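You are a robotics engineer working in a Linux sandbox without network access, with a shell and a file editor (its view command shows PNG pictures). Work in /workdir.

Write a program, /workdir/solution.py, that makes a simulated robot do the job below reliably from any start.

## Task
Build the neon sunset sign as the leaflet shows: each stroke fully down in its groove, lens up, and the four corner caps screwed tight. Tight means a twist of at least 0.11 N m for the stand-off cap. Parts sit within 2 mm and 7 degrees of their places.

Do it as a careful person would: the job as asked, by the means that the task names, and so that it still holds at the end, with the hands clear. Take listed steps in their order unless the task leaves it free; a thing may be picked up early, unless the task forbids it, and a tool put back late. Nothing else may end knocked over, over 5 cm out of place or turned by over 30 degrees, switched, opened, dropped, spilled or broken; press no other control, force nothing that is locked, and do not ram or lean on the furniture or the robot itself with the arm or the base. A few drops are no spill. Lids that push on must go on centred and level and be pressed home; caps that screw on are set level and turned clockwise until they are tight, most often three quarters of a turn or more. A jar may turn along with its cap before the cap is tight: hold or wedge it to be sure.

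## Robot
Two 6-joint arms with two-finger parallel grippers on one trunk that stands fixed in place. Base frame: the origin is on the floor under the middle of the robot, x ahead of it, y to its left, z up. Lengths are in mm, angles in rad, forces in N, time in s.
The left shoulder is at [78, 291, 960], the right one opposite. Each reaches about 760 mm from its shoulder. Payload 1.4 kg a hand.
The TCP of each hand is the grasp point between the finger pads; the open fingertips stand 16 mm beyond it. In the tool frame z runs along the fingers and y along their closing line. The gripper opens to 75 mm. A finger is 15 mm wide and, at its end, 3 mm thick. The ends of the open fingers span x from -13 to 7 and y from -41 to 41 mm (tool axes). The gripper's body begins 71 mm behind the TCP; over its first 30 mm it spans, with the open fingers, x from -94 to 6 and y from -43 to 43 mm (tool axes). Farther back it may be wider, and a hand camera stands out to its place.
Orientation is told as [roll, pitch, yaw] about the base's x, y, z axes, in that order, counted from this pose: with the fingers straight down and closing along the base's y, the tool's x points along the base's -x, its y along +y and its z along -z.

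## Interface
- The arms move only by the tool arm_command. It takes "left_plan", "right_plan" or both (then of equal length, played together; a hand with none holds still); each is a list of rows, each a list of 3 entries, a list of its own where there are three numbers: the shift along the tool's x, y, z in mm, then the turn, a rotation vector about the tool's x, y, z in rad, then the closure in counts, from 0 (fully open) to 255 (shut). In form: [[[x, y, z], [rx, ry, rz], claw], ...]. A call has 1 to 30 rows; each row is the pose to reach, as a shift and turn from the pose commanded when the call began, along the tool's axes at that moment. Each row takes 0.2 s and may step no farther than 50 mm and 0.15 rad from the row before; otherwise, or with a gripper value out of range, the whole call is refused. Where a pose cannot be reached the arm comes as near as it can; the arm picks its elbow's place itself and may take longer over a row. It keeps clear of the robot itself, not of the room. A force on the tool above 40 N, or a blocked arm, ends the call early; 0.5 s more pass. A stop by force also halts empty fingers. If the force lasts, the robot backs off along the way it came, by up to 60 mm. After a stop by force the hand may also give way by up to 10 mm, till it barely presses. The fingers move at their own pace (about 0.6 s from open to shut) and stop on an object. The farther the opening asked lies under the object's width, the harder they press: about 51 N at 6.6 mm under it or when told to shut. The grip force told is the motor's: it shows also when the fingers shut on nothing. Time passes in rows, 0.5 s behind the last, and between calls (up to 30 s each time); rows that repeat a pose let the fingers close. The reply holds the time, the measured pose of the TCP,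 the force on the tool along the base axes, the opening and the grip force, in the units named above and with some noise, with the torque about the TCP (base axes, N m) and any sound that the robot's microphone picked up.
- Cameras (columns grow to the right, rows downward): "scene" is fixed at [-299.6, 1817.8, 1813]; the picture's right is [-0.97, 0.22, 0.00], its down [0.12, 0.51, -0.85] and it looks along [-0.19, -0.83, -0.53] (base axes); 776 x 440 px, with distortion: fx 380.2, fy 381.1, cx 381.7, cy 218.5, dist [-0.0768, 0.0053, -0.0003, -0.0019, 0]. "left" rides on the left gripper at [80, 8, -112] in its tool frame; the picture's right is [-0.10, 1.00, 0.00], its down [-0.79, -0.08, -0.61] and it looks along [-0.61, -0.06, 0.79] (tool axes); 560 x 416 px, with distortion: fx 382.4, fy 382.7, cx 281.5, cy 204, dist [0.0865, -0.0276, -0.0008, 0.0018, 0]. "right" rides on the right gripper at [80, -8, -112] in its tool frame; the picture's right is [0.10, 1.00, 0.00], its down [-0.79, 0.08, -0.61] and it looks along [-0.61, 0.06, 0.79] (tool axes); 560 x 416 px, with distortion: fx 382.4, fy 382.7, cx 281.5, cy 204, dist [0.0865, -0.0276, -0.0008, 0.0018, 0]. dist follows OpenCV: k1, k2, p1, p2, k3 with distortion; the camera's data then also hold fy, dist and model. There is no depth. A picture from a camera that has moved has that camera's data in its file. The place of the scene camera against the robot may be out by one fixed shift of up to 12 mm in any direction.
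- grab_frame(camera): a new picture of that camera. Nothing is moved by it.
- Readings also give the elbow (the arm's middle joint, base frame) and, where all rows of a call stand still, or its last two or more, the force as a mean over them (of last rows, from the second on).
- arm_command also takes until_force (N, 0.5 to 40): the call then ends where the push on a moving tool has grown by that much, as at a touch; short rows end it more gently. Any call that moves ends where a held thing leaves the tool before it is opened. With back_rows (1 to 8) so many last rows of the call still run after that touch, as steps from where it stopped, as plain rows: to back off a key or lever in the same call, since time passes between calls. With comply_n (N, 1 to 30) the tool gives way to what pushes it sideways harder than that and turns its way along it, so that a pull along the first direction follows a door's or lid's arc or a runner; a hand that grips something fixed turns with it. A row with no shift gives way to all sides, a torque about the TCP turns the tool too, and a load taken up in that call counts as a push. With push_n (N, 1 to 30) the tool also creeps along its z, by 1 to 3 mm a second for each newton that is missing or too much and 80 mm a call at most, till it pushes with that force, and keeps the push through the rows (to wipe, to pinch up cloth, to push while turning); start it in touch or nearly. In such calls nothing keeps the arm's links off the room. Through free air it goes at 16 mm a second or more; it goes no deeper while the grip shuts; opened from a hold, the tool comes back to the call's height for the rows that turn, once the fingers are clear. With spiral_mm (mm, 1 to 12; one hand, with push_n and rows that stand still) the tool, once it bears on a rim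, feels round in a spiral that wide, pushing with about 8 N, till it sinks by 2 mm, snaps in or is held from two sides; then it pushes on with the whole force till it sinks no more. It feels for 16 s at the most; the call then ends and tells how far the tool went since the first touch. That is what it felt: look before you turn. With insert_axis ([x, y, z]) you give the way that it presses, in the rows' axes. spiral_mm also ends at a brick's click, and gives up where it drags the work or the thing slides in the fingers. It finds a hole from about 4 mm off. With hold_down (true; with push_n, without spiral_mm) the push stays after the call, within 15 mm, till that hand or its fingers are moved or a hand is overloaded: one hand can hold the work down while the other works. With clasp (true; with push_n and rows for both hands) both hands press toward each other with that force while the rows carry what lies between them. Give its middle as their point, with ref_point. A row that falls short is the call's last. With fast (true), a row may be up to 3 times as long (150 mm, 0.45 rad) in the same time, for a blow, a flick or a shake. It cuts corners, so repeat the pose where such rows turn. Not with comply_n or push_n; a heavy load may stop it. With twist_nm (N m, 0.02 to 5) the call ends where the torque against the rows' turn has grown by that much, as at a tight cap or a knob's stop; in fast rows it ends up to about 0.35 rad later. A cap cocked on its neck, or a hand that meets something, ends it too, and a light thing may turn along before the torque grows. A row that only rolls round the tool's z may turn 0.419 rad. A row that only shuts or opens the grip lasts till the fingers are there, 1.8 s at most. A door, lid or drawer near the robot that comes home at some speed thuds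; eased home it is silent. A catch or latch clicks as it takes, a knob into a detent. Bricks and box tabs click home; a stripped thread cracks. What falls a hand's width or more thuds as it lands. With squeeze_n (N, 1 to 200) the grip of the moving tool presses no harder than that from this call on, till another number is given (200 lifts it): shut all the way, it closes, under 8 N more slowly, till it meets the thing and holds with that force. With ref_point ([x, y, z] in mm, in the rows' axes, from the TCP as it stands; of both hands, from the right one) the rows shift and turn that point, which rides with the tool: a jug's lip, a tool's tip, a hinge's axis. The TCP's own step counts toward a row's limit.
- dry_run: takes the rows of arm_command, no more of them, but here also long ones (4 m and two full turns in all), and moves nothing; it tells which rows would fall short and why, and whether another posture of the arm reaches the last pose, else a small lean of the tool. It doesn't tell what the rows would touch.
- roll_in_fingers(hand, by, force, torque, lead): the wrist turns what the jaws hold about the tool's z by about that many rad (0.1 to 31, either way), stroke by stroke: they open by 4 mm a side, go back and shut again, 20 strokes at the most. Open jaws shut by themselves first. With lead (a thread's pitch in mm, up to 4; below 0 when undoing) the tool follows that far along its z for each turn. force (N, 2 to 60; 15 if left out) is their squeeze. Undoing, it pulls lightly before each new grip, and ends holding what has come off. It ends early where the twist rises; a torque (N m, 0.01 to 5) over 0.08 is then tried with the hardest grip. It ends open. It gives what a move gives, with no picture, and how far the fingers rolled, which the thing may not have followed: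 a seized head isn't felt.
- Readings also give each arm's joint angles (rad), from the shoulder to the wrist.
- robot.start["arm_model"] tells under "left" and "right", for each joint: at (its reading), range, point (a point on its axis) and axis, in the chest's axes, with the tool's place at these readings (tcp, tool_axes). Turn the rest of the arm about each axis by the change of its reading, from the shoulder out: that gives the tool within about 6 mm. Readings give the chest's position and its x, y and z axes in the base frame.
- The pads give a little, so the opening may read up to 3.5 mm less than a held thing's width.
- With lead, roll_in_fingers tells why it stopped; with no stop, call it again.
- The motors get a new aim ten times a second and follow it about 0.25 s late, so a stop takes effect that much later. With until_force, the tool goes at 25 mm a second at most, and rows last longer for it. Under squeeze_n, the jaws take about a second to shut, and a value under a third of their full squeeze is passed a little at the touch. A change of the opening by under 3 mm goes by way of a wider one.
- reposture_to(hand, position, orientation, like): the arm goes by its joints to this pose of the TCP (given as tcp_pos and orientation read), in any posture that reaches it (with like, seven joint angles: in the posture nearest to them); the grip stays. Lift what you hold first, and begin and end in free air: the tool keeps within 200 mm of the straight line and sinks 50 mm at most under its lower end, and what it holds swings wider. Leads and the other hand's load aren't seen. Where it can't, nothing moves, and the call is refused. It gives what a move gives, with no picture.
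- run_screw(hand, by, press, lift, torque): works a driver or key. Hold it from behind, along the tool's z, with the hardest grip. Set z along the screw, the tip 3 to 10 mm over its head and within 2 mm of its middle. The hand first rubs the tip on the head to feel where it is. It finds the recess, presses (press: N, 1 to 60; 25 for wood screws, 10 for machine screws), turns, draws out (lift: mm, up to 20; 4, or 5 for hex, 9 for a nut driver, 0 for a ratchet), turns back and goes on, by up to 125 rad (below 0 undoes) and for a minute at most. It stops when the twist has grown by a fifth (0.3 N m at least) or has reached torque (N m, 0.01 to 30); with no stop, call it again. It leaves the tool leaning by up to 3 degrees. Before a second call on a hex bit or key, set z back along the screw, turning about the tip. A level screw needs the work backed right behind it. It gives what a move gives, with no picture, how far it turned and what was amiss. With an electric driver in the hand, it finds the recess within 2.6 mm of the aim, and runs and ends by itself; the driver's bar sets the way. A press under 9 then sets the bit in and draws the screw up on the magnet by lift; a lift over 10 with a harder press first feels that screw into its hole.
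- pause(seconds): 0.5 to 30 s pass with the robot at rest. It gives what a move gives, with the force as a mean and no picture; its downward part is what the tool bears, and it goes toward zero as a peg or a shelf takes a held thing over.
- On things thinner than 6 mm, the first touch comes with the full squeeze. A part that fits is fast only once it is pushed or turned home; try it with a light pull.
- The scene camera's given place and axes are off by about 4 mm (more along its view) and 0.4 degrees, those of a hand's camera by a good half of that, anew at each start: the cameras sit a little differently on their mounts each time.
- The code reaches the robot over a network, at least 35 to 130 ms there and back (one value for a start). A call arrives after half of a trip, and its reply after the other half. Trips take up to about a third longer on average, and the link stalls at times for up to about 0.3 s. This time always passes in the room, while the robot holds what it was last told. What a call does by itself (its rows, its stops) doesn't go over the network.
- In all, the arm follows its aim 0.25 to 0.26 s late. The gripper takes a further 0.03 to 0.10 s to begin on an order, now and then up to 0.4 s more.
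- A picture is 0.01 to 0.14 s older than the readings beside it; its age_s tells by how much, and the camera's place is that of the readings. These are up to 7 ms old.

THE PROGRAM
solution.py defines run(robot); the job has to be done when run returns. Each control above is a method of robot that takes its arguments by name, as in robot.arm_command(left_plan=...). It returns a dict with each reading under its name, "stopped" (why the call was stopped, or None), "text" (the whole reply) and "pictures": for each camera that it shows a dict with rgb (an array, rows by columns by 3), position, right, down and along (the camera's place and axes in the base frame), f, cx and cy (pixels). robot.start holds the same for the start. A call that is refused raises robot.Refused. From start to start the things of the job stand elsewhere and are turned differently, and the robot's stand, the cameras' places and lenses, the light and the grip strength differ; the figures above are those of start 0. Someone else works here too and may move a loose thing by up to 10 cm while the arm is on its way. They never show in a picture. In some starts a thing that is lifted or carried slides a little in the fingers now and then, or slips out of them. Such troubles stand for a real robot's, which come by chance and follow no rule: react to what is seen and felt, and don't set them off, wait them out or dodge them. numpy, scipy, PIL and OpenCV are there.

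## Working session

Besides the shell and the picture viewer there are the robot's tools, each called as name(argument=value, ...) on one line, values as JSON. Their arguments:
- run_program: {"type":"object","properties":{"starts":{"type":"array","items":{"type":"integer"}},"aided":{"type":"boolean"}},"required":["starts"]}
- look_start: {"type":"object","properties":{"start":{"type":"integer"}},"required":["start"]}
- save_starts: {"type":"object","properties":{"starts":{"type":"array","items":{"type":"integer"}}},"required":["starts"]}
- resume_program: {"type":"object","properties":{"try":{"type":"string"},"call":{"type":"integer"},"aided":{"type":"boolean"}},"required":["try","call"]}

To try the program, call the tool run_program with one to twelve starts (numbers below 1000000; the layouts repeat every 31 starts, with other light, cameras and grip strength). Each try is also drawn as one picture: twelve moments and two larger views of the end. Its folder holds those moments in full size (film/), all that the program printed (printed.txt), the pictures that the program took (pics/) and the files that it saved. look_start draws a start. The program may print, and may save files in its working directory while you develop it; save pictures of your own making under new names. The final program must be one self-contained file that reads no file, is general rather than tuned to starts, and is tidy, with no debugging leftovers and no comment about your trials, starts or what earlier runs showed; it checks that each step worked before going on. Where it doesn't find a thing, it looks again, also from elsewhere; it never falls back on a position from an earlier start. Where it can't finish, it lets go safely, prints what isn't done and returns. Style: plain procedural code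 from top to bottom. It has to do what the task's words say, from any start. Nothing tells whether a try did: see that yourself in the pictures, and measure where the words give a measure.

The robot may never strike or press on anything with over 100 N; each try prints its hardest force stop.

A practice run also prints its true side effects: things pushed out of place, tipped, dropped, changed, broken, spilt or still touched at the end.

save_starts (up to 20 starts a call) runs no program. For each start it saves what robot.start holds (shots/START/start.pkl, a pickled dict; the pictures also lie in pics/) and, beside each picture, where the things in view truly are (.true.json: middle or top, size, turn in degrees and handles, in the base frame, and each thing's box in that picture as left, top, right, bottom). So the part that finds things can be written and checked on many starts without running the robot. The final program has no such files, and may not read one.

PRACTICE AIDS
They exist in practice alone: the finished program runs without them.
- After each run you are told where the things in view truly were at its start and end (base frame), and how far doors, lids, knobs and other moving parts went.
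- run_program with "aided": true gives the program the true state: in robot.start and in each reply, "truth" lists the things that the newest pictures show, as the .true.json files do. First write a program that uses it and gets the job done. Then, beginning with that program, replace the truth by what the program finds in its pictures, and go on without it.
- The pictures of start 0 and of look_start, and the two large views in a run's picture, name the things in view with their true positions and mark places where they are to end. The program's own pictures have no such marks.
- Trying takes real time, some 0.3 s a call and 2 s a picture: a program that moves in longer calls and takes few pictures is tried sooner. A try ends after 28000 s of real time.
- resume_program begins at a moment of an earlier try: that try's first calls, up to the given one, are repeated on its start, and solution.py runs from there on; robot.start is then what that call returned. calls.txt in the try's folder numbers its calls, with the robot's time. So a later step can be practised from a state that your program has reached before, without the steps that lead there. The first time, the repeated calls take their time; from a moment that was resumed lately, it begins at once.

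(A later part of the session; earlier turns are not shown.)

```bash
cd /workdir/dev; cat src/p3_parts.py src/p4_motion.py
```

```text
# ---------------------------------------------------------------- colours

COLOUR_OF = {'sun': 'orange', 'ray': 'yellow', 'hull': 'red', 'mainsail': 'white', 'jib': 'pink',
             'long wave': 'blue', 'short wave': 'green', 'gull': 'white', 'cap': 'white'}

# Each colour's log ratios of red to green and of green to blue, less those of the table's wood.
HUES = [('wood', 0, 0), ('wood', 0.05, 0.1), ('yellow', 0.02, 0.65), ('yellow', 0.07, 1.3),
        ('orange', 0.45, 0.45), ('orange', 0.62, 0.85), ('red', 0.85, -0.2), ('red', 1.1, -0.08),
        ('pink', 0.45, -0.58), ('pink', 0.62, -0.58), ('blue', -0.62, -0.74), ('blue', -0.82, -0.82),
        ('green', -0.85, 0.06), ('green', -1.08, 0.18), ('white', -0.16, -0.26),
        ('other', -0.27, -0.62), ('other', -1.3, -0.4)]
COLOURS = sorted({name for name, *_ in HUES})


def hue_table():
    a, b = np.meshgrid(np.arange(-100, 101) / 50, np.arange(-100, 101) / 50, indexing='ij')
    nearest = np.argmin([np.hypot(a - hue_a, b - hue_b) for _, hue_a, hue_b in HUES], 0)
    return np.array([COLOURS.index(name) for name, *_ in HUES], np.uint8)[nearest]


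HUE_TABLE = hue_table()


def log_ratios(image):
    logs = np.log(image + 2)
    return logs[..., 0] - logs[..., 1], logs[..., 1] - logs[..., 2]


def learn_wood(hand, rgb):
    """Takes the table's colour, as this hand's camera shows it, from a picture with enough of it."""
    image = cv2.blur(rgb.astype(np.float32), (3, 3))
    a, b = log_ratios(image)
    wood = (image[..., 1] > 70) & (a > 0.05) & (a < 0.35) & (b > 0.2) & (b < 0.55)
    if wood.mean() > 0.2:
        ARM[hand]['wood'] = np.median(image[wood], 0)


def colour_mask(view, colour):
    if 'colours' not in view:
        wood = ARM[view['hand']]['wood']
        a, b = (np.clip(np.rint((ratio - own) * 50), -100, 100).astype(int) + 100
                for ratio, own in zip(log_ratios(view['smooth']), log_ratios(wood)))
        bright = view['smooth'].max(2) > 0.3 * wood.max()
        view['colours'] = np.where(bright, HUE_TABLE[a, b], COLOURS.index('other'))
    return np.uint8(view['colours'] == COLOURS.index(colour))


# ---------------------------------------------------------------- outlines

def stroke_creases(mesh):
    """Points on a stroke's mesh edges, their directions, and the normals of the faces beside them."""
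    around = np.roll(mesh, -1, 1) - mesh
    along = np.diff(mesh, axis=0)
    faces = unit(np.cross(around[:-1], along))
    creases = [np.dstack([mesh[:-1] + along / 2, unit(along), faces, np.roll(faces, 1, 1)]).reshape(-1, 12)]
    for end, outward in ((0, -unit(along[0].mean(0))), (-1, unit(along[-1].mean(0)))):
        for corner, edge, face in zip(mesh[end], around[end], faces[end]):
            count = max(1, round(norm(edge) / 1.6))
            creases += [np.r_[corner + edge * (k + 0.5) / count, unit(edge), face, outward] for k in range(count)]
    return np.vstack(creases).reshape(-1, 4, 3)


def cap_creases():
    """The rim of a cap's bright top, in the form of a stroke's creases."""
    angles = np.linspace(0, 2 * math.pi, 40, endpoint=False)
    out = np.c_[np.cos(angles), np.sin(angles), np.zeros(40)]
    up = np.tile([0, 0, 1.0], (40, 1))
    return np.stack([CAP_TOP_RADIUS * out + CAP_HEIGHT * up, np.cross(up, out),
                     up + 0.01 * out, 0.01 * out - up], 1)


CREASES = {kind: stroke_creases(mesh) for kind, mesh in MESHES.items() if kind != 'cap'}
CREASES['cap'] = cap_creases()
SUNK_CREASES = {kind: stroke_creases(stroke_mesh(kind, SUNK_PROFILE)) for kind in LINES}


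def silhouette(view, kind, T, margin=0):
    """The pixels that a thing covers at the pose T."""
    mask = np.zeros(view['free'].shape, np.uint8)
    points = apply(inverse(view['camera']) @ T, MESHES[kind])
    pixels = to_pixels(view, points)
    if points[..., 2].min() > 20 and at_pixels(view['free'], pixels).any():
        for near, far in zip(pixels, pixels[1:]):
            fill_hull(mask, np.vstack([near, far]))
    return cv2.dilate(mask, np.ones((2 * margin + 1,) * 2, np.uint8)) if margin else mask


def measure_thing(view, kind, relative, reach, free, sunk=False):
    """A thing's outline in the picture: its points, pixel normals and how far off they lie."""
    points, directions, one, other = (SUNK_CREASES if sunk else CREASES)[kind].transpose(1, 0, 2)
    sight = inverse(relative)[:3, 3] - points
    pixels = to_pixels(view, apply(relative, points))
    seen = (((one * sight).sum(1) > 0) != ((other * sight).sum(1) > 0)) & at_pixels(free, pixels)
    if seen.sum() < 8:
        return None
    points, pixels, outward = points[seen], pixels[seen], unit(one + other)[seen]
    tangents = to_pixels(view, apply(relative, points + 0.5 * directions[seen])) - pixels
    normals = unit(tangents[:, ::-1] * [1, -1])
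    normals *= np.sign(((to_pixels(view, apply(relative, points + 0.5 * outward)) - pixels) * normals).sum(1))[:, None]
    offsets = np.arange(-reach - 3, reach + 3.01, 0.5)
    places = pixels[:, None] + normals[:, None] * offsets[:, None]
    profile = sample(view['smooth'], places)
    own = sample(colour_mask(view, COLOUR_OF[kind]).astype(np.float32), places)
    change, inside = profile[:, 5:-3] - profile[:, 3:-5], unit(profile[:, :-8])
    # A change of shade counts for less than a change of hue.
    shade = (change * inside).sum(2) * (0.2 if COLOUR_OF[kind] == 'white' else 0.9) ** 0.5
    strength = np.sqrt(np.maximum((change ** 2).sum(2) - shade ** 2, 0))
    if kind == 'cap':
        bluish = profile[..., 2] - 0.4 * profile[..., 0]
        strength = np.maximum(bluish[:, 3:-5] - bluish[:, 5:-3], 0) * (0.1 + own[:, :-8])
    else:
        strength *= cv2.blur(np.clip(own[:, :-8] - own[:, 8:], 0, 1), (3, 1))
    off, strength = peaks(strength, offsets[4:-4], reach)
    found = (strength > 3) & at_pixels(free, pixels + normals * off[:, None])
    return points[found], normals[found], off[found], seen.sum()


def stiffness_about(T, frame, spread):
    """How firmly the pose T is believed in, from its spread along and about another frame's axes."""
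    relative = inverse(frame) @ T
    carry = np.zeros((6, 6))
    carry[:3, :3] = carry[3:, 3:] = relative[:3, :3]
    carry[:3, 3:] = np.cross(np.eye(3), relative[:3, 3]) @ relative[:3, :3]
    return carry.T @ np.diag(1 / np.square(spread)) @ carry


LYING_FLAT = np.diag(1 / np.square([30, 30, 0.05, 0.002, 0.002, 1.0]))


def fit_thing(view, kind, T, stiffness=LYING_FLAT, reaches=(6, 4, 3, 2), free=None, sunk=False):
    """Refines a thing's pose by its outline; None where it isn't seen."""
    free = view['free'] if free is None else free
    relative, moved = inverse(view['camera']) @ T, np.zeros(6)
    for reach in reaches:
        edges = measure_thing(view, kind, relative, reach, free, sunk)
        if edges is None or len(edges[0]) < 8:
            return None
        points, normals, off, tried = edges
        jacobian = edge_jacobian(view, relative, points, normals)
        step, information = robust_step(jacobian, -off, reach / 3, stiffness, stiffness @ moved)
        relative, moved = relative @ pose(step[:3], step[3:]), moved + step
    hits = int((np.abs(jacobian @ step - off) < 1.0).sum())
    return {'kind': kind, 'pose': view['camera'] @ relative, 'hits': hits, 'share': hits / tried,
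            'information': information}


def overlap(view, kind, T, free=None):
    """How well a thing's silhouette and the patch of its colour agree, and how much of it is in sight."""
    free = view['free'] if free is None else free
    if kind == 'cap':
        whole = np.zeros(free.shape, np.uint8)
        fill_hull(whole, project(view, apply(T, CREASES['cap'][:, 0])))
    else:
        whole = silhouette(view, kind, T)
    own = colour_mask(view, COLOUR_OF[kind]) & free
    near = own & cv2.dilate(whole, np.ones((13, 13), np.uint8))
    return ((whole & own).sum() / max(((whole & free) | near).sum(), 1), (whole & free).sum() / max(whole.sum(), 1))


# ---------------------------------------------------------------- finding loose things

CELL = 1.5


def flat_guesses(view, kind, middle, level):
    """The likeliest upright poses of a stroke whose colour shows round this place."""
    run = np.arange(-66, 67) * CELL
    x, y = np.meshgrid(middle[0] + run, middle[1] + run)
    pixels = project(view, np.dstack([x, y, np.full_like(x, level + 8)]))
    votes = at_pixels(view['free'], pixels) * (2.0 * at_pixels(colour_mask(view, COLOUR_OF[kind]), pixels) - 1)
    eye = view['camera'][:3, 3]
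    parallax = (middle[:2] - eye[:2]) / (eye[2] - level - 8)
    half = min(52, int((norm(MESHES[kind][..., :2]).max() + 8 * norm(parallax)) / CELL) + 3)
    guesses = []
    for yaw in np.radians(np.arange(0, 180 if kind in REVERSIBLE else 360, 8)):
        line = apply(pose(turn=(0, 0, yaw)), MESHES[kind][:, 5])[:, :2]
        template = np.zeros((2 * half + 1,) * 2, np.float32)
        cv2.polylines(template, [np.int32(((line + parallax * z) / CELL + half) * 8) for z in (-6, -2, 1, 4)],
                      False, 1, 4, shift=3)
        _, score, _, (col, row) = cv2.minMaxLoc(cv2.matchTemplate(np.float32(votes), template, cv2.TM_CCORR))
        guesses.append((score / template.sum(), score, x[0, col + half], y[row + half, 0], yaw))
    guesses.sort(key=lambda guess: -guess[1])
    best = guesses[:1] + [guess for guess in guesses if abs(wrap(guess[4] - guesses[0][4])) > 0.3][:1]
    return [flat_pose(x, y, level, yaw) for share, _, x, y, yaw in best if share > 0.2]


def patches(view, colour, level):
    """The middles and lengths, on a level, of the patches of a colour that are of a part's size."""
    mask = cv2.morphologyEx(colour_mask(view, colour) & view['free'], cv2.MORPH_OPEN, np.ones((3, 3), np.uint8))
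    count, labels, stats, _ = cv2.connectedComponentsWithStats(mask)
    found = []
    for label in np.nonzero(stats[1:, cv2.CC_STAT_AREA] >= 30)[0] + 1:
        points = on_level(view, np.argwhere(labels == label)[::3, ::-1], level + 8)
        middle, length = points.mean(0), np.ptp(points, axis=0).max()
        sight = middle - view['camera'][:3, 3]
        if 8 < length < 150 and norm(sight) < 600 and norm(sight[:2]) < -1.7 * sight[2]:
            found.append((middle, length))
    return found


def find_things(view, kinds, level=TABLE_Z, where=lambda place: True):
    """The things of these kinds that stand upright on a level in this view."""
    found = []
    for colour in sorted({COLOUR_OF[kind] for kind in kinds}):
        for middle, length in patches(view, colour, level):
            fits = []
            for kind in kinds:
                if COLOUR_OF[kind] != colour or not where(middle) or kind == 'cap' and length > 40:
                    continue
                if kind == 'cap':
                    guesses = [flat_pose(*on_level(view, project(view, middle), level + CAP_HEIGHT)[0, :2], level, 0)]
                else:
                    guesses = flat_guesses(view, kind, middle, level)
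                fits += filter(None, [fit_thing(view, kind, guess) for guess in guesses])
            for fit in fits:
                fit['match'], fit['sight'] = overlap(view, fit['kind'], fit['pose'])
                fit['score'] = fit['match'] * fit['share'] * fit['sight'] ** 0.3
            best = max(fits, key=lambda fit: fit['score'], default=None)
            if best and best['score'] > 0.25:
                found.append(best)
    return found

# ---------------------------------------------------------------- moving

SHUT = 255


def claw_for(width):
    return int(np.clip(round(SHUT * (1 - width / FULL_OPENING)), 0, SHUT))


def take_readings(reply):
    for hand in HANDS:
        T = pose(reply[hand + '_tcp_pos'])
        T[:3, :3] = Rotation.from_euler('xyz', reply[hand + '_orientation']).as_matrix() @ FINGERS_DOWN
        ARM[hand].update(read=T, joints=backward(hand, T), width=reply[hand + '_width'])
    WORLD['time'] = reply['t']  #DBG
    WORLD['reply'] = {k: v for k, v in reply.items() if k not in ('pictures', 'truth')}  #DBG


def tool(hand):
    """Where the TCP is."""
    return true_pose(hand, ARM[hand]['joints'])


def aim(hand):
    """Where the TCP was last told to be."""
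    return true_pose(hand, backward(hand, ARM[hand]['aim']))


def within_a_row(A, B):
    step = inverse(A) @ B
    return max(norm(step[:3, 3]) / 48, norm(turn_of(step)) / 0.14)


def drive(hand, path, claw=None, **options):
    """Plays a list of true poses; True where it ran to its end."""
    arm = ARM[hand]
    arm['claw'] = arm['claw'] if claw is None else claw
    aims, rows = [arm['aim']] + list(forward(hand, readings_for(hand, np.array(path)))), []
    for A, B in zip(aims, aims[1:]):
        count = max(1, math.ceil(within_a_row(A, B) / (3 if options.get('fast') else 1)))
        rows += [blend(A, B, (i + 1) / count) for i in range(count)]
    while rows:
        steps = [inverse(arm['aim']) @ T for T in rows[:30]]
        count = next((i for i, step in enumerate(steps) if norm(turn_of(step)) > 2.7), len(steps))
        plan = [[step[:3, 3].tolist(), turn_of(step).tolist(), arm['claw']] for step in steps[:count]]
        arm['aim'], rows = rows[count - 1], rows[count:]
        reply = WORLD['robot'].arm_command(**{hand + '_plan': plan}, **options)
        take_readings(reply)
        trace('drive', reply, plan)  #DBG
        if reply['stopped'] or 'out of reach' in reply['text']:
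            log('STOPPED', reply['stopped'])  #DBG
            arm.update(aim=arm['read'], adrift=True)
            return False
    return True


def anchor(hand):
    """After a stop the arm's own aim isn't known; in free air this sets it anew."""
    arm = ARM[hand]
    if arm['adrift']:
        angles = Rotation.from_matrix(arm['aim'][:3, :3] @ FINGERS_DOWN).as_euler('xyz')
        reply = WORLD['robot'].reposture_to(hand=hand, position=arm['aim'][:3, 3].tolist(), orientation=angles.tolist(),
                                            like=np.insert(arm['joints'], 2, 0).tolist())
        take_readings(reply)
        trace('anchor', reply, None)  #DBG
        arm['adrift'] = False


def set_grip(hand, width, **options):
    return drive(hand, [aim(hand)], claw_for(width), **options)


def unload(hand):
    """Takes the push off the tool, so that it doesn't jump when it lets go."""
    drive(hand, [blend(aim(hand), tool(hand), 0.6), tool(hand), tool(hand)])


def rise(hand, height):
    return drive(hand, [within_reach(hand, raised(tool(hand), share * height + 4)) for share in (0.3, 1)])


def miss_of(hand, goal, point=TIP):
    """How far a point of the tool is from its place at the goal, and the turn that is left."""
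    now = tool(hand)
    return apply(goal, point) - apply(now, point), turn_of(goal @ inverse(now))


def corrected(hand, goal, gain=0.9):
    """The aim, moved by what the tool still lacks of the goal."""
    shift, twist = miss_of(hand, goal)
    start = aim(hand)
    return shifted(turned(start, gain * twist, apply(start, TIP)), gain * shift)


def settle(hand, goal, level, height, turn=0.012, tries=4):
    """Creeps up to a pose until it is within these distances of it, sideways and in height."""
    for attempt in range(tries + 1):
        shift, twist = miss_of(hand, goal)
        log('  settle', shift, np.degrees(twist))  #DBG
        if norm(shift[:2]) < level and abs(shift[2]) < height and norm(twist) < turn:
            return True
        if attempt == tries:
            return False
        start, end = aim(hand), goal if norm(shift) > 8 else corrected(hand, goal)
        shares = (0.45, 0.75, 0.92, 1) if norm(shift) > 8 else (0.6, 1, 1)
        if not drive(hand, [blend(start, end, share) for share in shares]):
            return False


def look(hand):
    """A new view from this hand's camera."""
    reply = WORLD['robot'].grab_frame(camera=hand)
    view = make_view(hand, reply['pictures'][hand], ARM[hand]['joints'], ARM[hand]['width'])
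    WORLD['truth'] = reply.get('truth')  #DBG
    keep_view(view, reply['pictures'][hand])  #DBG
    return view


def swing(hand, start, end):
    """Poses along the joints' own way from start to end, nowhere lower than the straight line."""
    first, last = readings_for(hand, start), readings_for(hand, end)
    fine = true_pose(hand, first + np.linspace(0, 1, 11)[:, None] * (last - first))
    count = math.ceil(10.5 * max(within_a_row(A, B) for A, B in zip(fine, fine[1:])) + 1e-6)
    shares = np.linspace(0, 1, count + 1)[1:]
    path = true_pose(hand, first + shares[:, None] * (last - first))
    path[:, 2, 3] = np.maximum(path[:, 2, 3], start[2, 3] + shares * (end[2, 3] - start[2, 3]))
    return list(path)
```

```bash
cd /workdir/dev; cat src/p5_plan.py src/p6_survey.py
```

```text
# ---------------------------------------------------------------- the map of the table

MAP_ORIGIN, MAP_CELL, MAP_SHAPE = np.array([100.0, -800.0]), 2.0, (800, 450)
MAP_POINTS = np.dstack([*np.meshgrid(MAP_ORIGIN[0] + MAP_CELL * np.arange(MAP_SHAPE[1]),
                                     MAP_ORIGIN[1] + MAP_CELL * np.arange(MAP_SHAPE[0])),
                        np.full(MAP_SHAPE, TABLE_Z)])
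LEAFLET_HEIGHT, LEAFLET_SLOPE, LEAFLET_DEPTH, CLUTTER_HEIGHT = 265.0, 2.0, 200.0, 45.0
# The plate that carries the arms, with room for a hand's camera to see past its edge.
PLATE = np.float32(np.where((MAP_POINTS[..., 0] < 170) & (np.abs(MAP_POINTS[..., 1]) < 480), 890, TABLE_Z))


def cells_of(points):
    return (points[..., :2] - MAP_ORIGIN) / MAP_CELL


def disc(radius):
    size = 2 * round(radius / MAP_CELL) + 1
    return cv2.getStructuringElement(cv2.MORPH_ELLIPSE, (size, size))


def board_footprint(board, margin=0.0):
    mask = np.zeros(MAP_SHAPE, np.uint8)
    corners = (BOARD_HALF + margin) * np.sign(STUDS)
    fill_hull(mask, cells_of(apply(board, np.c_[corners, np.zeros(4)])))
    return mask


def map_table(views):
    """Finds the table's top and what stands on it for good: the leaflet and other clutter."""
    seen, wood, white = np.zeros((3,) + MAP_SHAPE, np.float32)
    for view in views:
        eye, pixels = view['camera'][:3, 3], project(view, MAP_POINTS)
        shown = at_pixels(view['free'], pixels) & (norm(MAP_POINTS[..., :2] - eye[:2]) < 2.2 * (eye[2] - TABLE_Z))
        shown &= (MAP_POINTS - eye) @ view['camera'][:3, 2] > 0
        seen += shown
        wood += shown & at_pixels(colour_mask(view, 'wood'), pixels)
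        white += shown & at_pixels(colour_mask(view, 'white'), pixels)
    bare = cv2.morphologyEx(np.uint8(wood > 0), cv2.MORPH_OPEN, disc(12))
    table = np.zeros(MAP_SHAPE, np.uint8)
    fill_hull(table, np.argwhere(bare)[:, ::-1])
    hidden = np.uint8((seen > 0) & (wood == 0)) & (1 - board_footprint(WORLD['board'], 10))
    hidden = cv2.morphologyEx(cv2.morphologyEx(hidden, cv2.MORPH_CLOSE, disc(3)) & table, cv2.MORPH_OPEN, disc(18))
    heights = np.float32(CLUTTER_HEIGHT * hidden)
    count, labels = cv2.connectedComponents(hidden)
    for label in range(1, count):
        patch = labels == label
        if white[patch].sum() > 0.3 * seen[patch].sum() and patch.any(1).sum() * MAP_CELL > 150:
            behind = MAP_CELL * (np.arange(MAP_SHAPE[1]) - patch.argmax(1)[:, None])
            page = patch.any(1)[:, None] & (behind >= 0) & (behind < LEAFLET_DEPTH)
            heights[page] = np.minimum(20 + LEAFLET_SLOPE * behind[page], LEAFLET_HEIGHT)
    WORLD['fixtures'] = np.maximum(PLATE, TABLE_Z + cv2.dilate(heights, disc(4)))
    WORLD['table'] = table
    WORLD['unseen'] = np.uint8(seen == 0) & table


def draw_thing(heights, kind, T):
    points = apply(T, MESHES[kind])
    corners, top = np.int32(np.rint(cells_of(points) * 16)), float(points[..., 2].max())
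    for near, far in zip(corners, corners[1:]):
        cv2.fillConvexPoly(heights, cv2.convexHull(np.vstack([near, far])), top, shift=4)


def height_maps(without=None):
    """The heights of all that stands on the table: as they are, and widened for coarse checks."""
    board = WORLD['board']
    heights = np.maximum(WORLD['fixtures'], np.float32(BOARD_Z * board_footprint(board, 1)))
    for groove in WORLD['filled']:
        draw_thing(heights, GROOVES[groove][0], board @ seat_of(groove))
    for stud, place in enumerate(STUDS):
        radius, top = (CAP_RADIUS, CAP_HEIGHT + 4) if stud in WORLD['capped'] else (3, STUD_HEIGHT)
        cell = np.rint(cells_of(apply(board, [*place, 0]))).astype(int)
        cv2.circle(heights, cell.tolist(), round(radius / MAP_CELL), BOARD_Z + top, -1)
    for thing in WORLD['things']:
        if thing is not without:
            draw_thing(heights, thing['kind'], thing['pose'])
    return heights, cv2.dilate(heights, disc(8))


def box_points(low, high, spacing):
    """Points on the surface of a box."""
    runs = [np.linspace(a, b, max(2, math.ceil((b - a) / spacing) + 1)) for a, b in zip(low, high)]
    grid = np.stack(np.meshgrid(*runs, indexing='ij'), -1).reshape(-1, 3)
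    return grid[(np.isclose(grid, low) | np.isclose(grid, high)).any(1)]


def hand_points(hand, width):
    """Points on the hand at this opening: close together on the fingers' ends, sparse elsewhere."""
    def sections(levels, spacing):
        points = []
        for z in levels:
            front, back, thick = (np.interp(-z, -FINGER[:, 0], FINGER[:, k]) for k in (1, 2, 3))
            points += [(x, side * (width / 2 + y), z) for x in np.linspace(back, front, int((front - back) / spacing) + 2)
                       for y in (0, thick + 1) for side in (1, -1)]
        return np.array(points)

    y = 8 * SIDE[hand]
    return sections((16, 12, 7, 1, -6), 5), np.vstack([
        sections((-25, -45, -65), 25), box_points((-94, -50, -105), (8, 50, -71), 25),
        box_points((-80, -36, -200), (-8, 36, -130), 36), box_points((75, y - 13, -134), (100, y + 13, -108), 13),
        [(30, y, -110), (55, y, -112)]])


def clearance(maps, poses, points):
    """How high the hand stays, at the least, over all that is under it at these poses."""
    gaps = []
    for heights, cloud, margin in zip(maps, points, (0, 4)):
        places = cloud @ np.swapaxes(poses[..., :3, :3], -1, -2) + poses[..., None, :3, 3]
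        cells = np.rint(cells_of(places)).astype(int)
        under = heights[np.clip(cells[..., 1], 0, MAP_SHAPE[0] - 1), np.clip(cells[..., 0], 0, MAP_SHAPE[1] - 1)]
        gaps.append((places[..., 2] - under).min(-1) - margin)
    return np.minimum(*gaps)


# ---------------------------------------------------------------- getting about

CARRY_Z = 812.0


def within_reach(hand, T):
    """The pose T, drawn toward the shoulder and leant as far as is needed to reach it."""
    inward = unit((SHOULDER[hand] - T[:3, 3]) * [1, 1, 0])
    for _ in range(20):
        if min(true_joints(hand, T)[2], readings_for(hand, T)[2]) > 0.43:
            break
        T = shifted(T, 6 * inward)
    joints = readings_for(hand, T)
    allowed = np.clip(joints, JOINT_LOW + 0.03, JOINT_HIGH - 0.03)
    return T if np.array_equal(joints, allowed) else true_pose(hand, allowed)


def aloft(hand, T, level=CARRY_Z):
    """The pose T with the fingertips raised to at least this level."""
    return within_reach(hand, raised(T, max(0.0, level - apply(T, TIP)[2])))


def drawn_in(hand, T, distance):
    outward = (T[:3, 3] - SHOULDER[hand]) * [1, 1, 0]
    return shifted(T, -unit(outward) * np.clip(norm(outward) - 330, 0, distance))


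def travel(hand, goal, claw=None):
    """Goes up, over and down to the goal, round the leaflet if that is in the way."""
    maps, points = height_maps(), hand_points(hand, 40)
    start, end = aloft(hand, aim(hand)), aloft(hand, goal)
    if ARM[hand]['adrift']:
        drive(hand, [start])
        anchor(hand)
    ways = []
    for back, lift in ((0, 0), (0, 30), (60, 0), (130, 10), (220, 30)):
        stops = [start] + [within_reach(hand, raised(drawn_in(hand, T, back), lift)) for T in (start, end)
                           if back or lift] + [end]
        path = np.array([start] + [T for A, B in zip(stops, stops[1:]) for T in swing(hand, A, B)])
        path = np.array([within_reach(hand, T) for T in path])
        gap = clearance(maps, np.concatenate([path, (path[1:] + path[:-1]) / 2]), points).min()
        ways.append((min(gap, 18), -len(ways), list(path)))
        if gap >= 18:
            break
    path = max(ways)[2] + [blend(end, goal, 0.7), goal]
    return drive(hand, path, claw)


def polar_pose(hand, heading, radius, z, tilt):
    """The tool leaning away from its shoulder; headings count outward, in degrees."""
    angle = math.radians(heading) * SIDE[hand]
    place = SHOULDER[hand][:2] + radius * np.array([math.cos(angle), math.sin(angle)])
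    return tool_pose((*place, z), angle, math.radians(tilt))


def park(hand):
    rest = polar_pose(hand, 25, 190, 930, 5)
    return norm((tool(hand) - rest)[:3, 3]) < 30 or travel(hand, rest)


def view_pose(hand, point, distance, roll=0, tilt=0, side=0, maps=None):
    """A pose from which the camera sees this point well, or None; angles are in degrees."""
    heading = math.atan2(point[1] - SHOULDER[hand][1], point[0] - SHOULDER[hand][0])
    for lean in np.radians(tilt + np.array([0, 10, -10, 20, -20, 30])):
        T = pose(turn=(0, 0, heading)) @ pose(turn=(0, -lean, 0)) @ pose(turn=(math.radians(side), 0, 0))
        T[:3, :3] = T[:3, :3] @ pose(turn=(0, 0, math.radians(roll)))[:3, :3] @ FINGERS_DOWN
        sight = T[:3, :3] @ [-math.sin(0.45), 0, math.cos(0.45)]
        T = shifted(T, np.array(point) - sight * distance - T[:3, :3] @ MOUNT[hand][:3, 3])
        if ease(hand, T) > 0.03 and clearance(maps or height_maps(), T, hand_points(hand, 40)) > 15:
            return T
    return None


# ---------------------------------------------------------------- grasps

TILTS = np.radians([-32, -24, -16, -8, 0, 8, 15, 22, 29, 35, 41, 46, 50])
GRIP_HEIGHT = 4.6
PICK_ROOM, RELEASE_ROOM = 11.0, 6.0
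# Closing jaws turn a stroke that lies askew between them: degrees, added opening and cost.
SKEWS = [(0, 0, 0), (22, 10, 2.0), (-22, 10, 2.0), (42, 22, 4.0), (-42, 22, 4.0)]


def hold_at(place, yaw, tilt):
    """The TCP's pose for holding a thing whose foot is at this place."""
    return tool_pose(np.add(place, (0, 0, GRIP_HEIGHT + 5.5 * abs(math.sin(tilt)))), yaw, tilt)


def grasp_table(kind):
    """All grasps of an upright thing: the TCP's poses in its frame, their places, widths and costs."""
    if kind == 'cap':
        holds = [((0, 0), yaw, 2 * CAP_RADIUS, 0) for yaw in np.radians(np.arange(0, 180, 15))]
    else:
        length = line_length(kind)
        distances = length / 2 + 6 * np.arange(-int((length / 2 - 7) / 6), int((length / 2 - 7) / 6) + 1)
        places, tangents = along_line(kind, distances)
        bends = norm(along_line(kind, distances + 6)[1] - along_line(kind, distances - 6)[1])
        off_middle = norm(places - MESHES[kind][:, 5, :2].mean(0))
        holds = [(place, math.atan2(tangent[1], tangent[0]), 8.0, off / 25 + bend)
                 for place, tangent, bend, off in zip(places, tangents, bends, off_middle - off_middle.min()) if bend < 0.38]
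        if kind == 'ray':
            holds.append(((0, 0), math.pi / 2, length - 1, 1.0))
    grasps = [(hold_at((*place, 0), yaw + flip, tilt), (*place, 0), width, cost + ((tilt - 0.1) / 0.55) ** 2)
              for place, yaw, width, cost in holds for flip in (0, math.pi) for tilt in TILTS]
    return dict(zip(('pose', 'place', 'width', 'cost'), map(np.array, zip(*grasps))))


GRASPS = {kind: grasp_table(kind) for kind in MESHES}


def reach_costs(hand, poses):
    """How awkward these poses are for an arm; inf where it can't reach them."""
    slack = ease(hand, poses)
    return np.where(slack > 0, 0.12 / (np.maximum(slack, 0) + 0.05), np.inf)


def pose_costs(hand, poses, openings, maps):
    """The costs of having the hand at these poses with these openings; inf where it can't be."""
    costs = reach_costs(hand, poses)
    for opening in np.unique(openings):
        chosen = np.isfinite(costs) & (openings == opening)
        if chosen.any():
            fits = clearance(maps, poses[chosen], hand_points(hand, opening)) > 1
            roomy = clearance(maps, poses[chosen], hand_points(hand, opening + 6)) > 1
            costs[chosen] += np.where(fits, 0.6 * ~roomy, np.inf)
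    return costs


def new_thing(kind, T, askew=False):
    """A loose thing; one that may not stand level is askew, and troubles mark grasps that failed."""
    return {'kind': kind, 'pose': T, 'askew': askew, 'moves': 0,
            'troubles': {hand: np.zeros(len(GRASPS[kind]['cost'])) for hand in HANDS}}


def blame(thing, hand, grasp):
    """Makes a grasp, and those like it, less likely to be chosen again."""
    axes = GRASPS[thing['kind']]['pose'][:, :3, :3]
    thing['troubles'][hand] += 1.5 * np.exp(-((axes - axes[grasp]) ** 2).sum((1, 2)) / 0.3)


def skewed(kind, grasp, degrees):
    return turned(GRASPS[kind]['pose'][grasp], (0, 0, math.radians(degrees)), GRASPS[kind]['place'][grasp])


def pick_costs(hand, thing, maps):
    """For each grasp the cost of picking a thing up with it, and the number of the skew it takes."""
    table, costs = GRASPS[thing['kind']], []
    for degrees, wider, extra in SKEWS:
        holds = np.array([skewed(thing['kind'], grasp, degrees) for grasp in range(len(table['pose']))])
        costs.append(extra + table['cost'] + thing['troubles'][hand] + np.where((table['width'] > 8) & (degrees != 0), np.inf, 0)
                     + pose_costs(hand, thing['pose'] @ holds, table['width'] + PICK_ROOM + wider, maps))
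        if np.isfinite(costs[0]).any():
            break
    return np.min(costs, 0), np.argmin(costs, 0)


# ---------------------------------------------------------------- ways into the grooves

# A stroke goes in tilted, with an end or a corner first; these are the directions of such leads.
LEAD_DIRECTIONS = {'sun': (50, 90, 130), 'ray': (0, 180), 'hull': (240, 296), 'mainsail': (225, 330),
                   'jib': (208, 56), 'long wave': (-15, 165), 'short wave': (-15, 165), 'gull': (37, 143, 270)}
LEAD_TILTS = [(math.radians(9), 0.0), (math.radians(5), 1.5)]


def lead_frame(kind, degrees):
    line, angle = MESHES[kind][:, 5, :2], math.radians(degrees)
    return flat_pose(*line[np.argmax(line @ [math.cos(angle), math.sin(angle)])], 0, angle)


LEADS = {kind: [lead_frame(kind, degrees) for degrees in directions] for kind, directions in LEAD_DIRECTIONS.items()}


def led_in(lead, along, across, height, tilt):
    """A stroke's pose, in its seat's frame, with its lead so far from its place and over the board."""
    return lead @ pose((along, across, GROOVE_DEPTH + height), (0, tilt, 0)) @ inverse(lead)


def seat_ways(groove):
    """The ways into a groove: the seat in the board's frame, the lead, its tilt and a cost."""
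    kind, seat = GROOVES[groove][0], seat_of(groove)
    seats = [seat, seat @ pose(turn=(0, 0, math.pi))] if kind in REVERSIBLE else [seat]
    return [(seat, lead, tilt, cost) for seat in seats for lead in LEADS[kind] for tilt, cost in LEAD_TILTS]


def way_costs(hand, groove, holds, widths, maps):
    """The costs of each way into a groove (rows) with each of these holds on the stroke (columns)."""
    costs = []
    for seat, lead, tilt, cost in seat_ways(groove):
        seat = WORLD['board'] @ seat
        level = pose_costs(hand, raised(seat, 2.5) @ holds, widths + RELEASE_ROOM, maps)
        tilted = pose_costs(hand, seat @ led_in(lead, -2, 0, 1, tilt) @ holds, widths, maps)
        lever = norm((holds @ [*TIP, 1])[:, :2] - lead[:2, 3])
        costs.append(cost + np.maximum(level, tilted) + lever / 40)
    return np.array(costs)


def groove_costs(hand, groove, maps):
    """For each grasp, the cost of setting a stroke into its groove with it."""
    table = GRASPS[GROOVES[groove][0]]
    return way_costs(hand, groove, table['pose'], table['width'], maps).min(0)


# ---------------------------------------------------------------- ways onto the studs

def stud_place(stud):
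    return apply(WORLD['board'], [*STUDS[stud], 0])


def turning_way(hand, stud, maps):
    """The tool's tilt, middle heading and sweep with which a hand turns a stud's cap best; or None."""
    place = stud_place(stud)
    yaws = math.atan2(*(place - SHOULDER[hand])[1::-1]) + np.radians(np.arange(-120, 121, 4))
    ways = []
    for tilt in TILTS[TILTS >= 0]:
        poses = np.array([hold_at(place + [0, 0, 3], yaw, tilt) for yaw in yaws])
        fine = (ease(hand, poses) > 0.04) & (clearance(maps, poses, hand_points(hand, 2 * CAP_RADIUS + 8)) > 1)
        edges = np.nonzero(np.diff(np.r_[0, fine, 0]))[0]
        for first, last in zip(yaws[edges[::2]], yaws[edges[1::2] - 1]):
            ways.append({'tilt': tilt, 'middle': (first + last) / 2, 'sweep': min(last - first, 2.6)})
    best = max(ways, key=lambda way: way['sweep'] - 0.4 * way['tilt'], default=None)
    return best if best and best['sweep'] > 0.3 else None


def heading_of(T):
    """The heading that a tool with a level closing line leans along."""
    return np.arctan2(-T[..., 0, 1], T[..., 1, 1])


def stud_costs(hand, stud, maps):
    """For each grasp, the cost of setting a cap onto a stud with it."""
    table, way = GRASPS['cap'], turning_way(hand, stud, maps)
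    if way is None:
        return np.full(len(table['cost']), np.inf)
    caps = np.array([flat_pose(*stud_place(stud) + [0, 0, 5], way['middle'] - own) for own in heading_of(table['pose'])])
    return pose_costs(hand, caps @ table['pose'], table['width'] + RELEASE_ROOM, maps) + 3 / way['sweep']


# ---------------------------------------------------------------- plans

def free_places(kind, maps, avoid=None):
    """Poses at which a thing can be set down on the open table, and how cramped each one is."""
    free = WORLD['table'] & (1 - WORLD['unseen']) & np.uint8(maps[0] <= TABLE_Z)
    room = MAP_CELL * cv2.distanceTransform(free if avoid is None else free & (1 - avoid), cv2.DIST_L2, 5)
    spots = MAP_POINTS[::12, ::12][room[::12, ::12] > 12]
    spots = spots[np.argsort(np.max([norm(spots - SHOULDER[hand]) for hand in HANDS], 0))][:260]
    yaws = [0] if kind == 'cap' else np.radians(np.arange(0, 360, 20))
    poses = np.array([flat_pose(*spot, yaw) for spot in spots for yaw in yaws]).reshape(-1, 4, 4)
    outline = MESHES[kind][0] if kind == 'cap' else MESHES[kind][:, [1, 9]].reshape(-1, 3)
    cells = np.rint(cells_of(outline @ np.swapaxes(poses[:, :3, :3], 1, 2) + poses[:, None, :3, 3])).astype(int)
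    least = room[np.clip(cells[..., 1], 0, MAP_SHAPE[0] - 1), np.clip(cells[..., 0], 0, MAP_SHAPE[1] - 1)].min(1)
    return poses[least > 20], 25 / np.minimum(least[least > 20], 45)


def best_legs(kind, places, costs, maps=None):
    """For each place the cheapest of both hands' few best grasps there: costs, hands and grasps."""
    table, legs = GRASPS[kind], []
    for hand in HANDS:
        for grasp in np.argsort(costs[hand])[:12]:
            if np.isfinite(costs[hand][grasp]):
                poses = places @ table['pose'][grasp]
                there = (reach_costs(hand, poses) if maps is None else
                         pose_costs(hand, poses, np.full(len(poses), table['width'][grasp] + PICK_ROOM), maps))
                legs.append((costs[hand][grasp] + there, hand, grasp))
    if not legs:
        return np.full(len(places), np.inf), None, None
    totals, hands, grasps = map(np.array, zip(*legs))
    return totals.min(0), hands[totals.argmin(0)], grasps[totals.argmin(0)]


def staging_plan(thing, first, second, avoid=None):
    """The best place on the table between a first and a second grasp, by their costs for each hand."""
    kind, maps = thing['kind'], height_maps(without=thing)
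    places, cramped = free_places(kind, maps, avoid)
    if not len(places):
        return None
    rough = cramped + sum(best_legs(kind, places, costs)[0] for costs in (first, second))
    chosen = np.argsort(rough)[:300]
    there, hands, grasps = best_legs(kind, places[chosen], first, maps)
    onward = best_legs(kind, places[chosen], second, maps)[0]
    best = np.argmin(cramped[chosen] + there + onward)
    if not np.isfinite(there[best] + onward[best]):
        return None
    return {'cost': there[best] + onward[best], 'onward': onward[best], 'hand': str(hands[best]),
            'grasp': grasps[best], 'place': places[chosen[best]]}


def plan_for(things, finish):
    """The next move for one of these things: to its goal, or to a place from where it can get there."""
    kind, maps, plans, picks = things[0]['kind'], height_maps(), [], []
    for thing in things:
        picks.append({hand: pick_costs(hand, thing, maps) for hand in HANDS})
        for hand, (costs, skews) in picks[-1].items():
            total = costs + finish[hand] + (np.inf if thing['askew'] else 0)
            plans.append({'cost': total.min(), 'thing': thing, 'hand': hand, 'grasp': total.argmin(),
                          'skew': skews[total.argmin()]})
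    best = min(plans, key=lambda plan: plan['cost'])
    onward = {hand: finish[hand] + GRASPS[kind]['cost'] for hand in HANDS}
    if best['cost'] < min(costs.min() for costs in onward.values()) + 3.5 + 3 * best['thing']['moves']:
        return best
    staged = []
    for thing, pick in zip(things, picks):
        plan = staging_plan(thing, {hand: pick[hand][0] for hand in HANDS}, onward)
        if plan and plan['onward'] < best['cost'] - 2:
            staged.append(dict(plan, thing=thing, skew=pick[plan['hand']][1][plan['grasp']]))
    return min(staged, key=lambda plan: plan['cost'], default=best if np.isfinite(best['cost']) else None)

# ---------------------------------------------------------------- the survey

# Heading, radius, height and tilt of the hand for views of the whole table.
SURVEY = [(30, 130, 945, 8), (-5, 130, 945, 8), (-50, 170, 945, 10), (-32, 300, 955, 10), (-28, 410, 945, 14),
          (-3, 380, 950, 12), (24, 370, 950, 12), (10, 250, 950, 6)]
# Distance, roll, tilt, sideways lean and the place looked at, for the calibration's views of the board.
BOARD_VIEWS = [(280, -85, 25, 0, 0, 40), (200, -45, 15, -15, -40, 60), (200, 0, 35, 0, 30, -40),
               (220, 20, -5, 0, -60, 70), (270, 45, 25, 15, 0, 0), (220, 90, 20, 0, 0, 60), (180, -15, 10, 0, -40, 90)]


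def begin(robot):
    WORLD.clear()
    WORLD.update(robot=robot, board=flat_pose(-900, 0, BOARD_Z, 0), filled=set(), capped=set(), things=[],
                 fixtures=PLATE)
    for hand in HANDS:
        ARM[hand] = {'errors': np.zeros(len(ERROR_SPREAD)), 'sights': [], 'claw': 0, 'adrift': False, 'held': None,
                     'wood': np.array([166.0, 138.0, 99.0])}
        if hand in robot.start['pictures']:
            learn_wood(hand, robot.start['pictures'][hand]['rgb'])
    take_readings(robot.start)
    for hand in HANDS:
        ARM[hand]['aim'] = ARM[hand]['read']


def refreshed(view):
    """The view with its camera's pose by the newest calibration."""
    view['camera'] = true_pose(view['hand'], view['joints']) @ true_mount(view['hand'])
    view['free'] = free_of_hand(view)
    return view


def board_known():
    return WORLD['board'][0, 3] > 0


def sight_board(view):
    """Looks for the board in a view, and adds what is seen of it to the calibration."""
    board = WORLD['board']
    if board_known():
        fit = search_board(refreshed(view), board[:2, 3], 60, yaw_of(board) + np.radians(np.arange(-15, 16, 3)))
    else:
        fit = search_board(refreshed(view), (500, 0), 270, np.radians(np.arange(0, 360, 4)))
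    if fit and fit['hits'] > (80 if board_known() else 150):
        if not board_known():
            WORLD['board'] = levelled(view['camera'] @ fit['relative'], BOARD_Z)
        record_board(view, fit)
        calibrate()
    log('board', view['hand'], fit and (fit['hits'], round(fit['share'], 2)), WORLD['board'][:2, 3])  #DBG


def levelled(T, level):
    return flat_pose(T[0, 3], T[1, 3], level, yaw_of(T))


def off_board(view):
    """A test for places on the table that the board doesn't hide in this view."""
    def test(place):
        seen = apply(inverse(WORLD['board']), on_level(view, project(view, place), BOARD_Z)[0])
        return (np.abs(seen[:2]) > BOARD_HALF).any()
    return test


def on_open_table(place):
    cell = np.rint(cells_of(place)).astype(int)
    return at_pixels(WORLD['table'], cell) and not at_pixels(WORLD['fixtures'] > TABLE_Z + 42, cell)


def sightings(views):
    """The loose things in these views; each as a list of its sightings, the best one first."""
    fits, groups = [], []
    for view in views:
        beside_board = off_board(view)
        for fit in find_things(view, list(COLOUR_OF), where=lambda place: on_open_table(place) and beside_board(place)):
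            fits.append(dict(fit, view=view))
    for fit in sorted(fits, key=lambda fit: -fit['score']):
        group = next((group for group in groups if norm((group[0]['pose'] - fit['pose'])[:2, 3]) < 22), None)
        if group is None and fit['score'] > 0.5:
            groups.append([fit])
        elif group and group[0]['kind'] == fit['kind']:
            group.append(fit)
    return groups


def survey():
    """Finds the board, calibrates both arms on it, and finds all that lies on the table."""
    views = []
    for hand in HANDS:
        park(hand)
    for hand in HANDS:
        for heading, radius, z, tilt in SURVEY:
            travel(hand, polar_pose(hand, heading, radius, z, tilt), SHUT)
            views.append(look(hand))
            if heading < -20:
                sight_board(views[-1])
        for distance, roll, tilt, side, x, y in BOARD_VIEWS if board_known() else []:
            s = SIDE[hand]
            T = view_pose(hand, WORLD['board'][:3, 3] + [x, y * s, 0], distance, roll * s, tilt, side * s)
            if T is not None and travel(hand, T):
                views.append(look(hand))
                sight_board(views[-1])
        park(hand)
    map_table([refreshed(view) for view in views])
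    groups = sightings(views)
    marks = []
    for number, group in enumerate(groups):
        for fit in group:
            if fit['score'] > 0.62 and fit['sight'] > 0.9:
                view, middle = fit['view'], apply(fit['pose'], [0, 0, CAP_HEIGHT if fit['kind'] == 'cap' else 8])
                marks.append({'hand': view['hand'], 'joints': view['joints'], 'thing': number,
                              'line': apply(inverse(view['camera']), middle), 'height': middle[2]})
    calibrate(marks)
    WORLD['things'] = [new_thing(group[0]['kind'], levelled(group[0]['pose'], TABLE_Z)) for group in groups]
    log('things', sorted((g[0]['kind'], g[0]['pose'][:2, 3].round().tolist(), round(float(g[0]['score']), 2), len(g)) for g in groups))  #DBG
    log('errors', *[ARM[h]['errors'] / ERROR_SPREAD for h in HANDS])  #DBG
```

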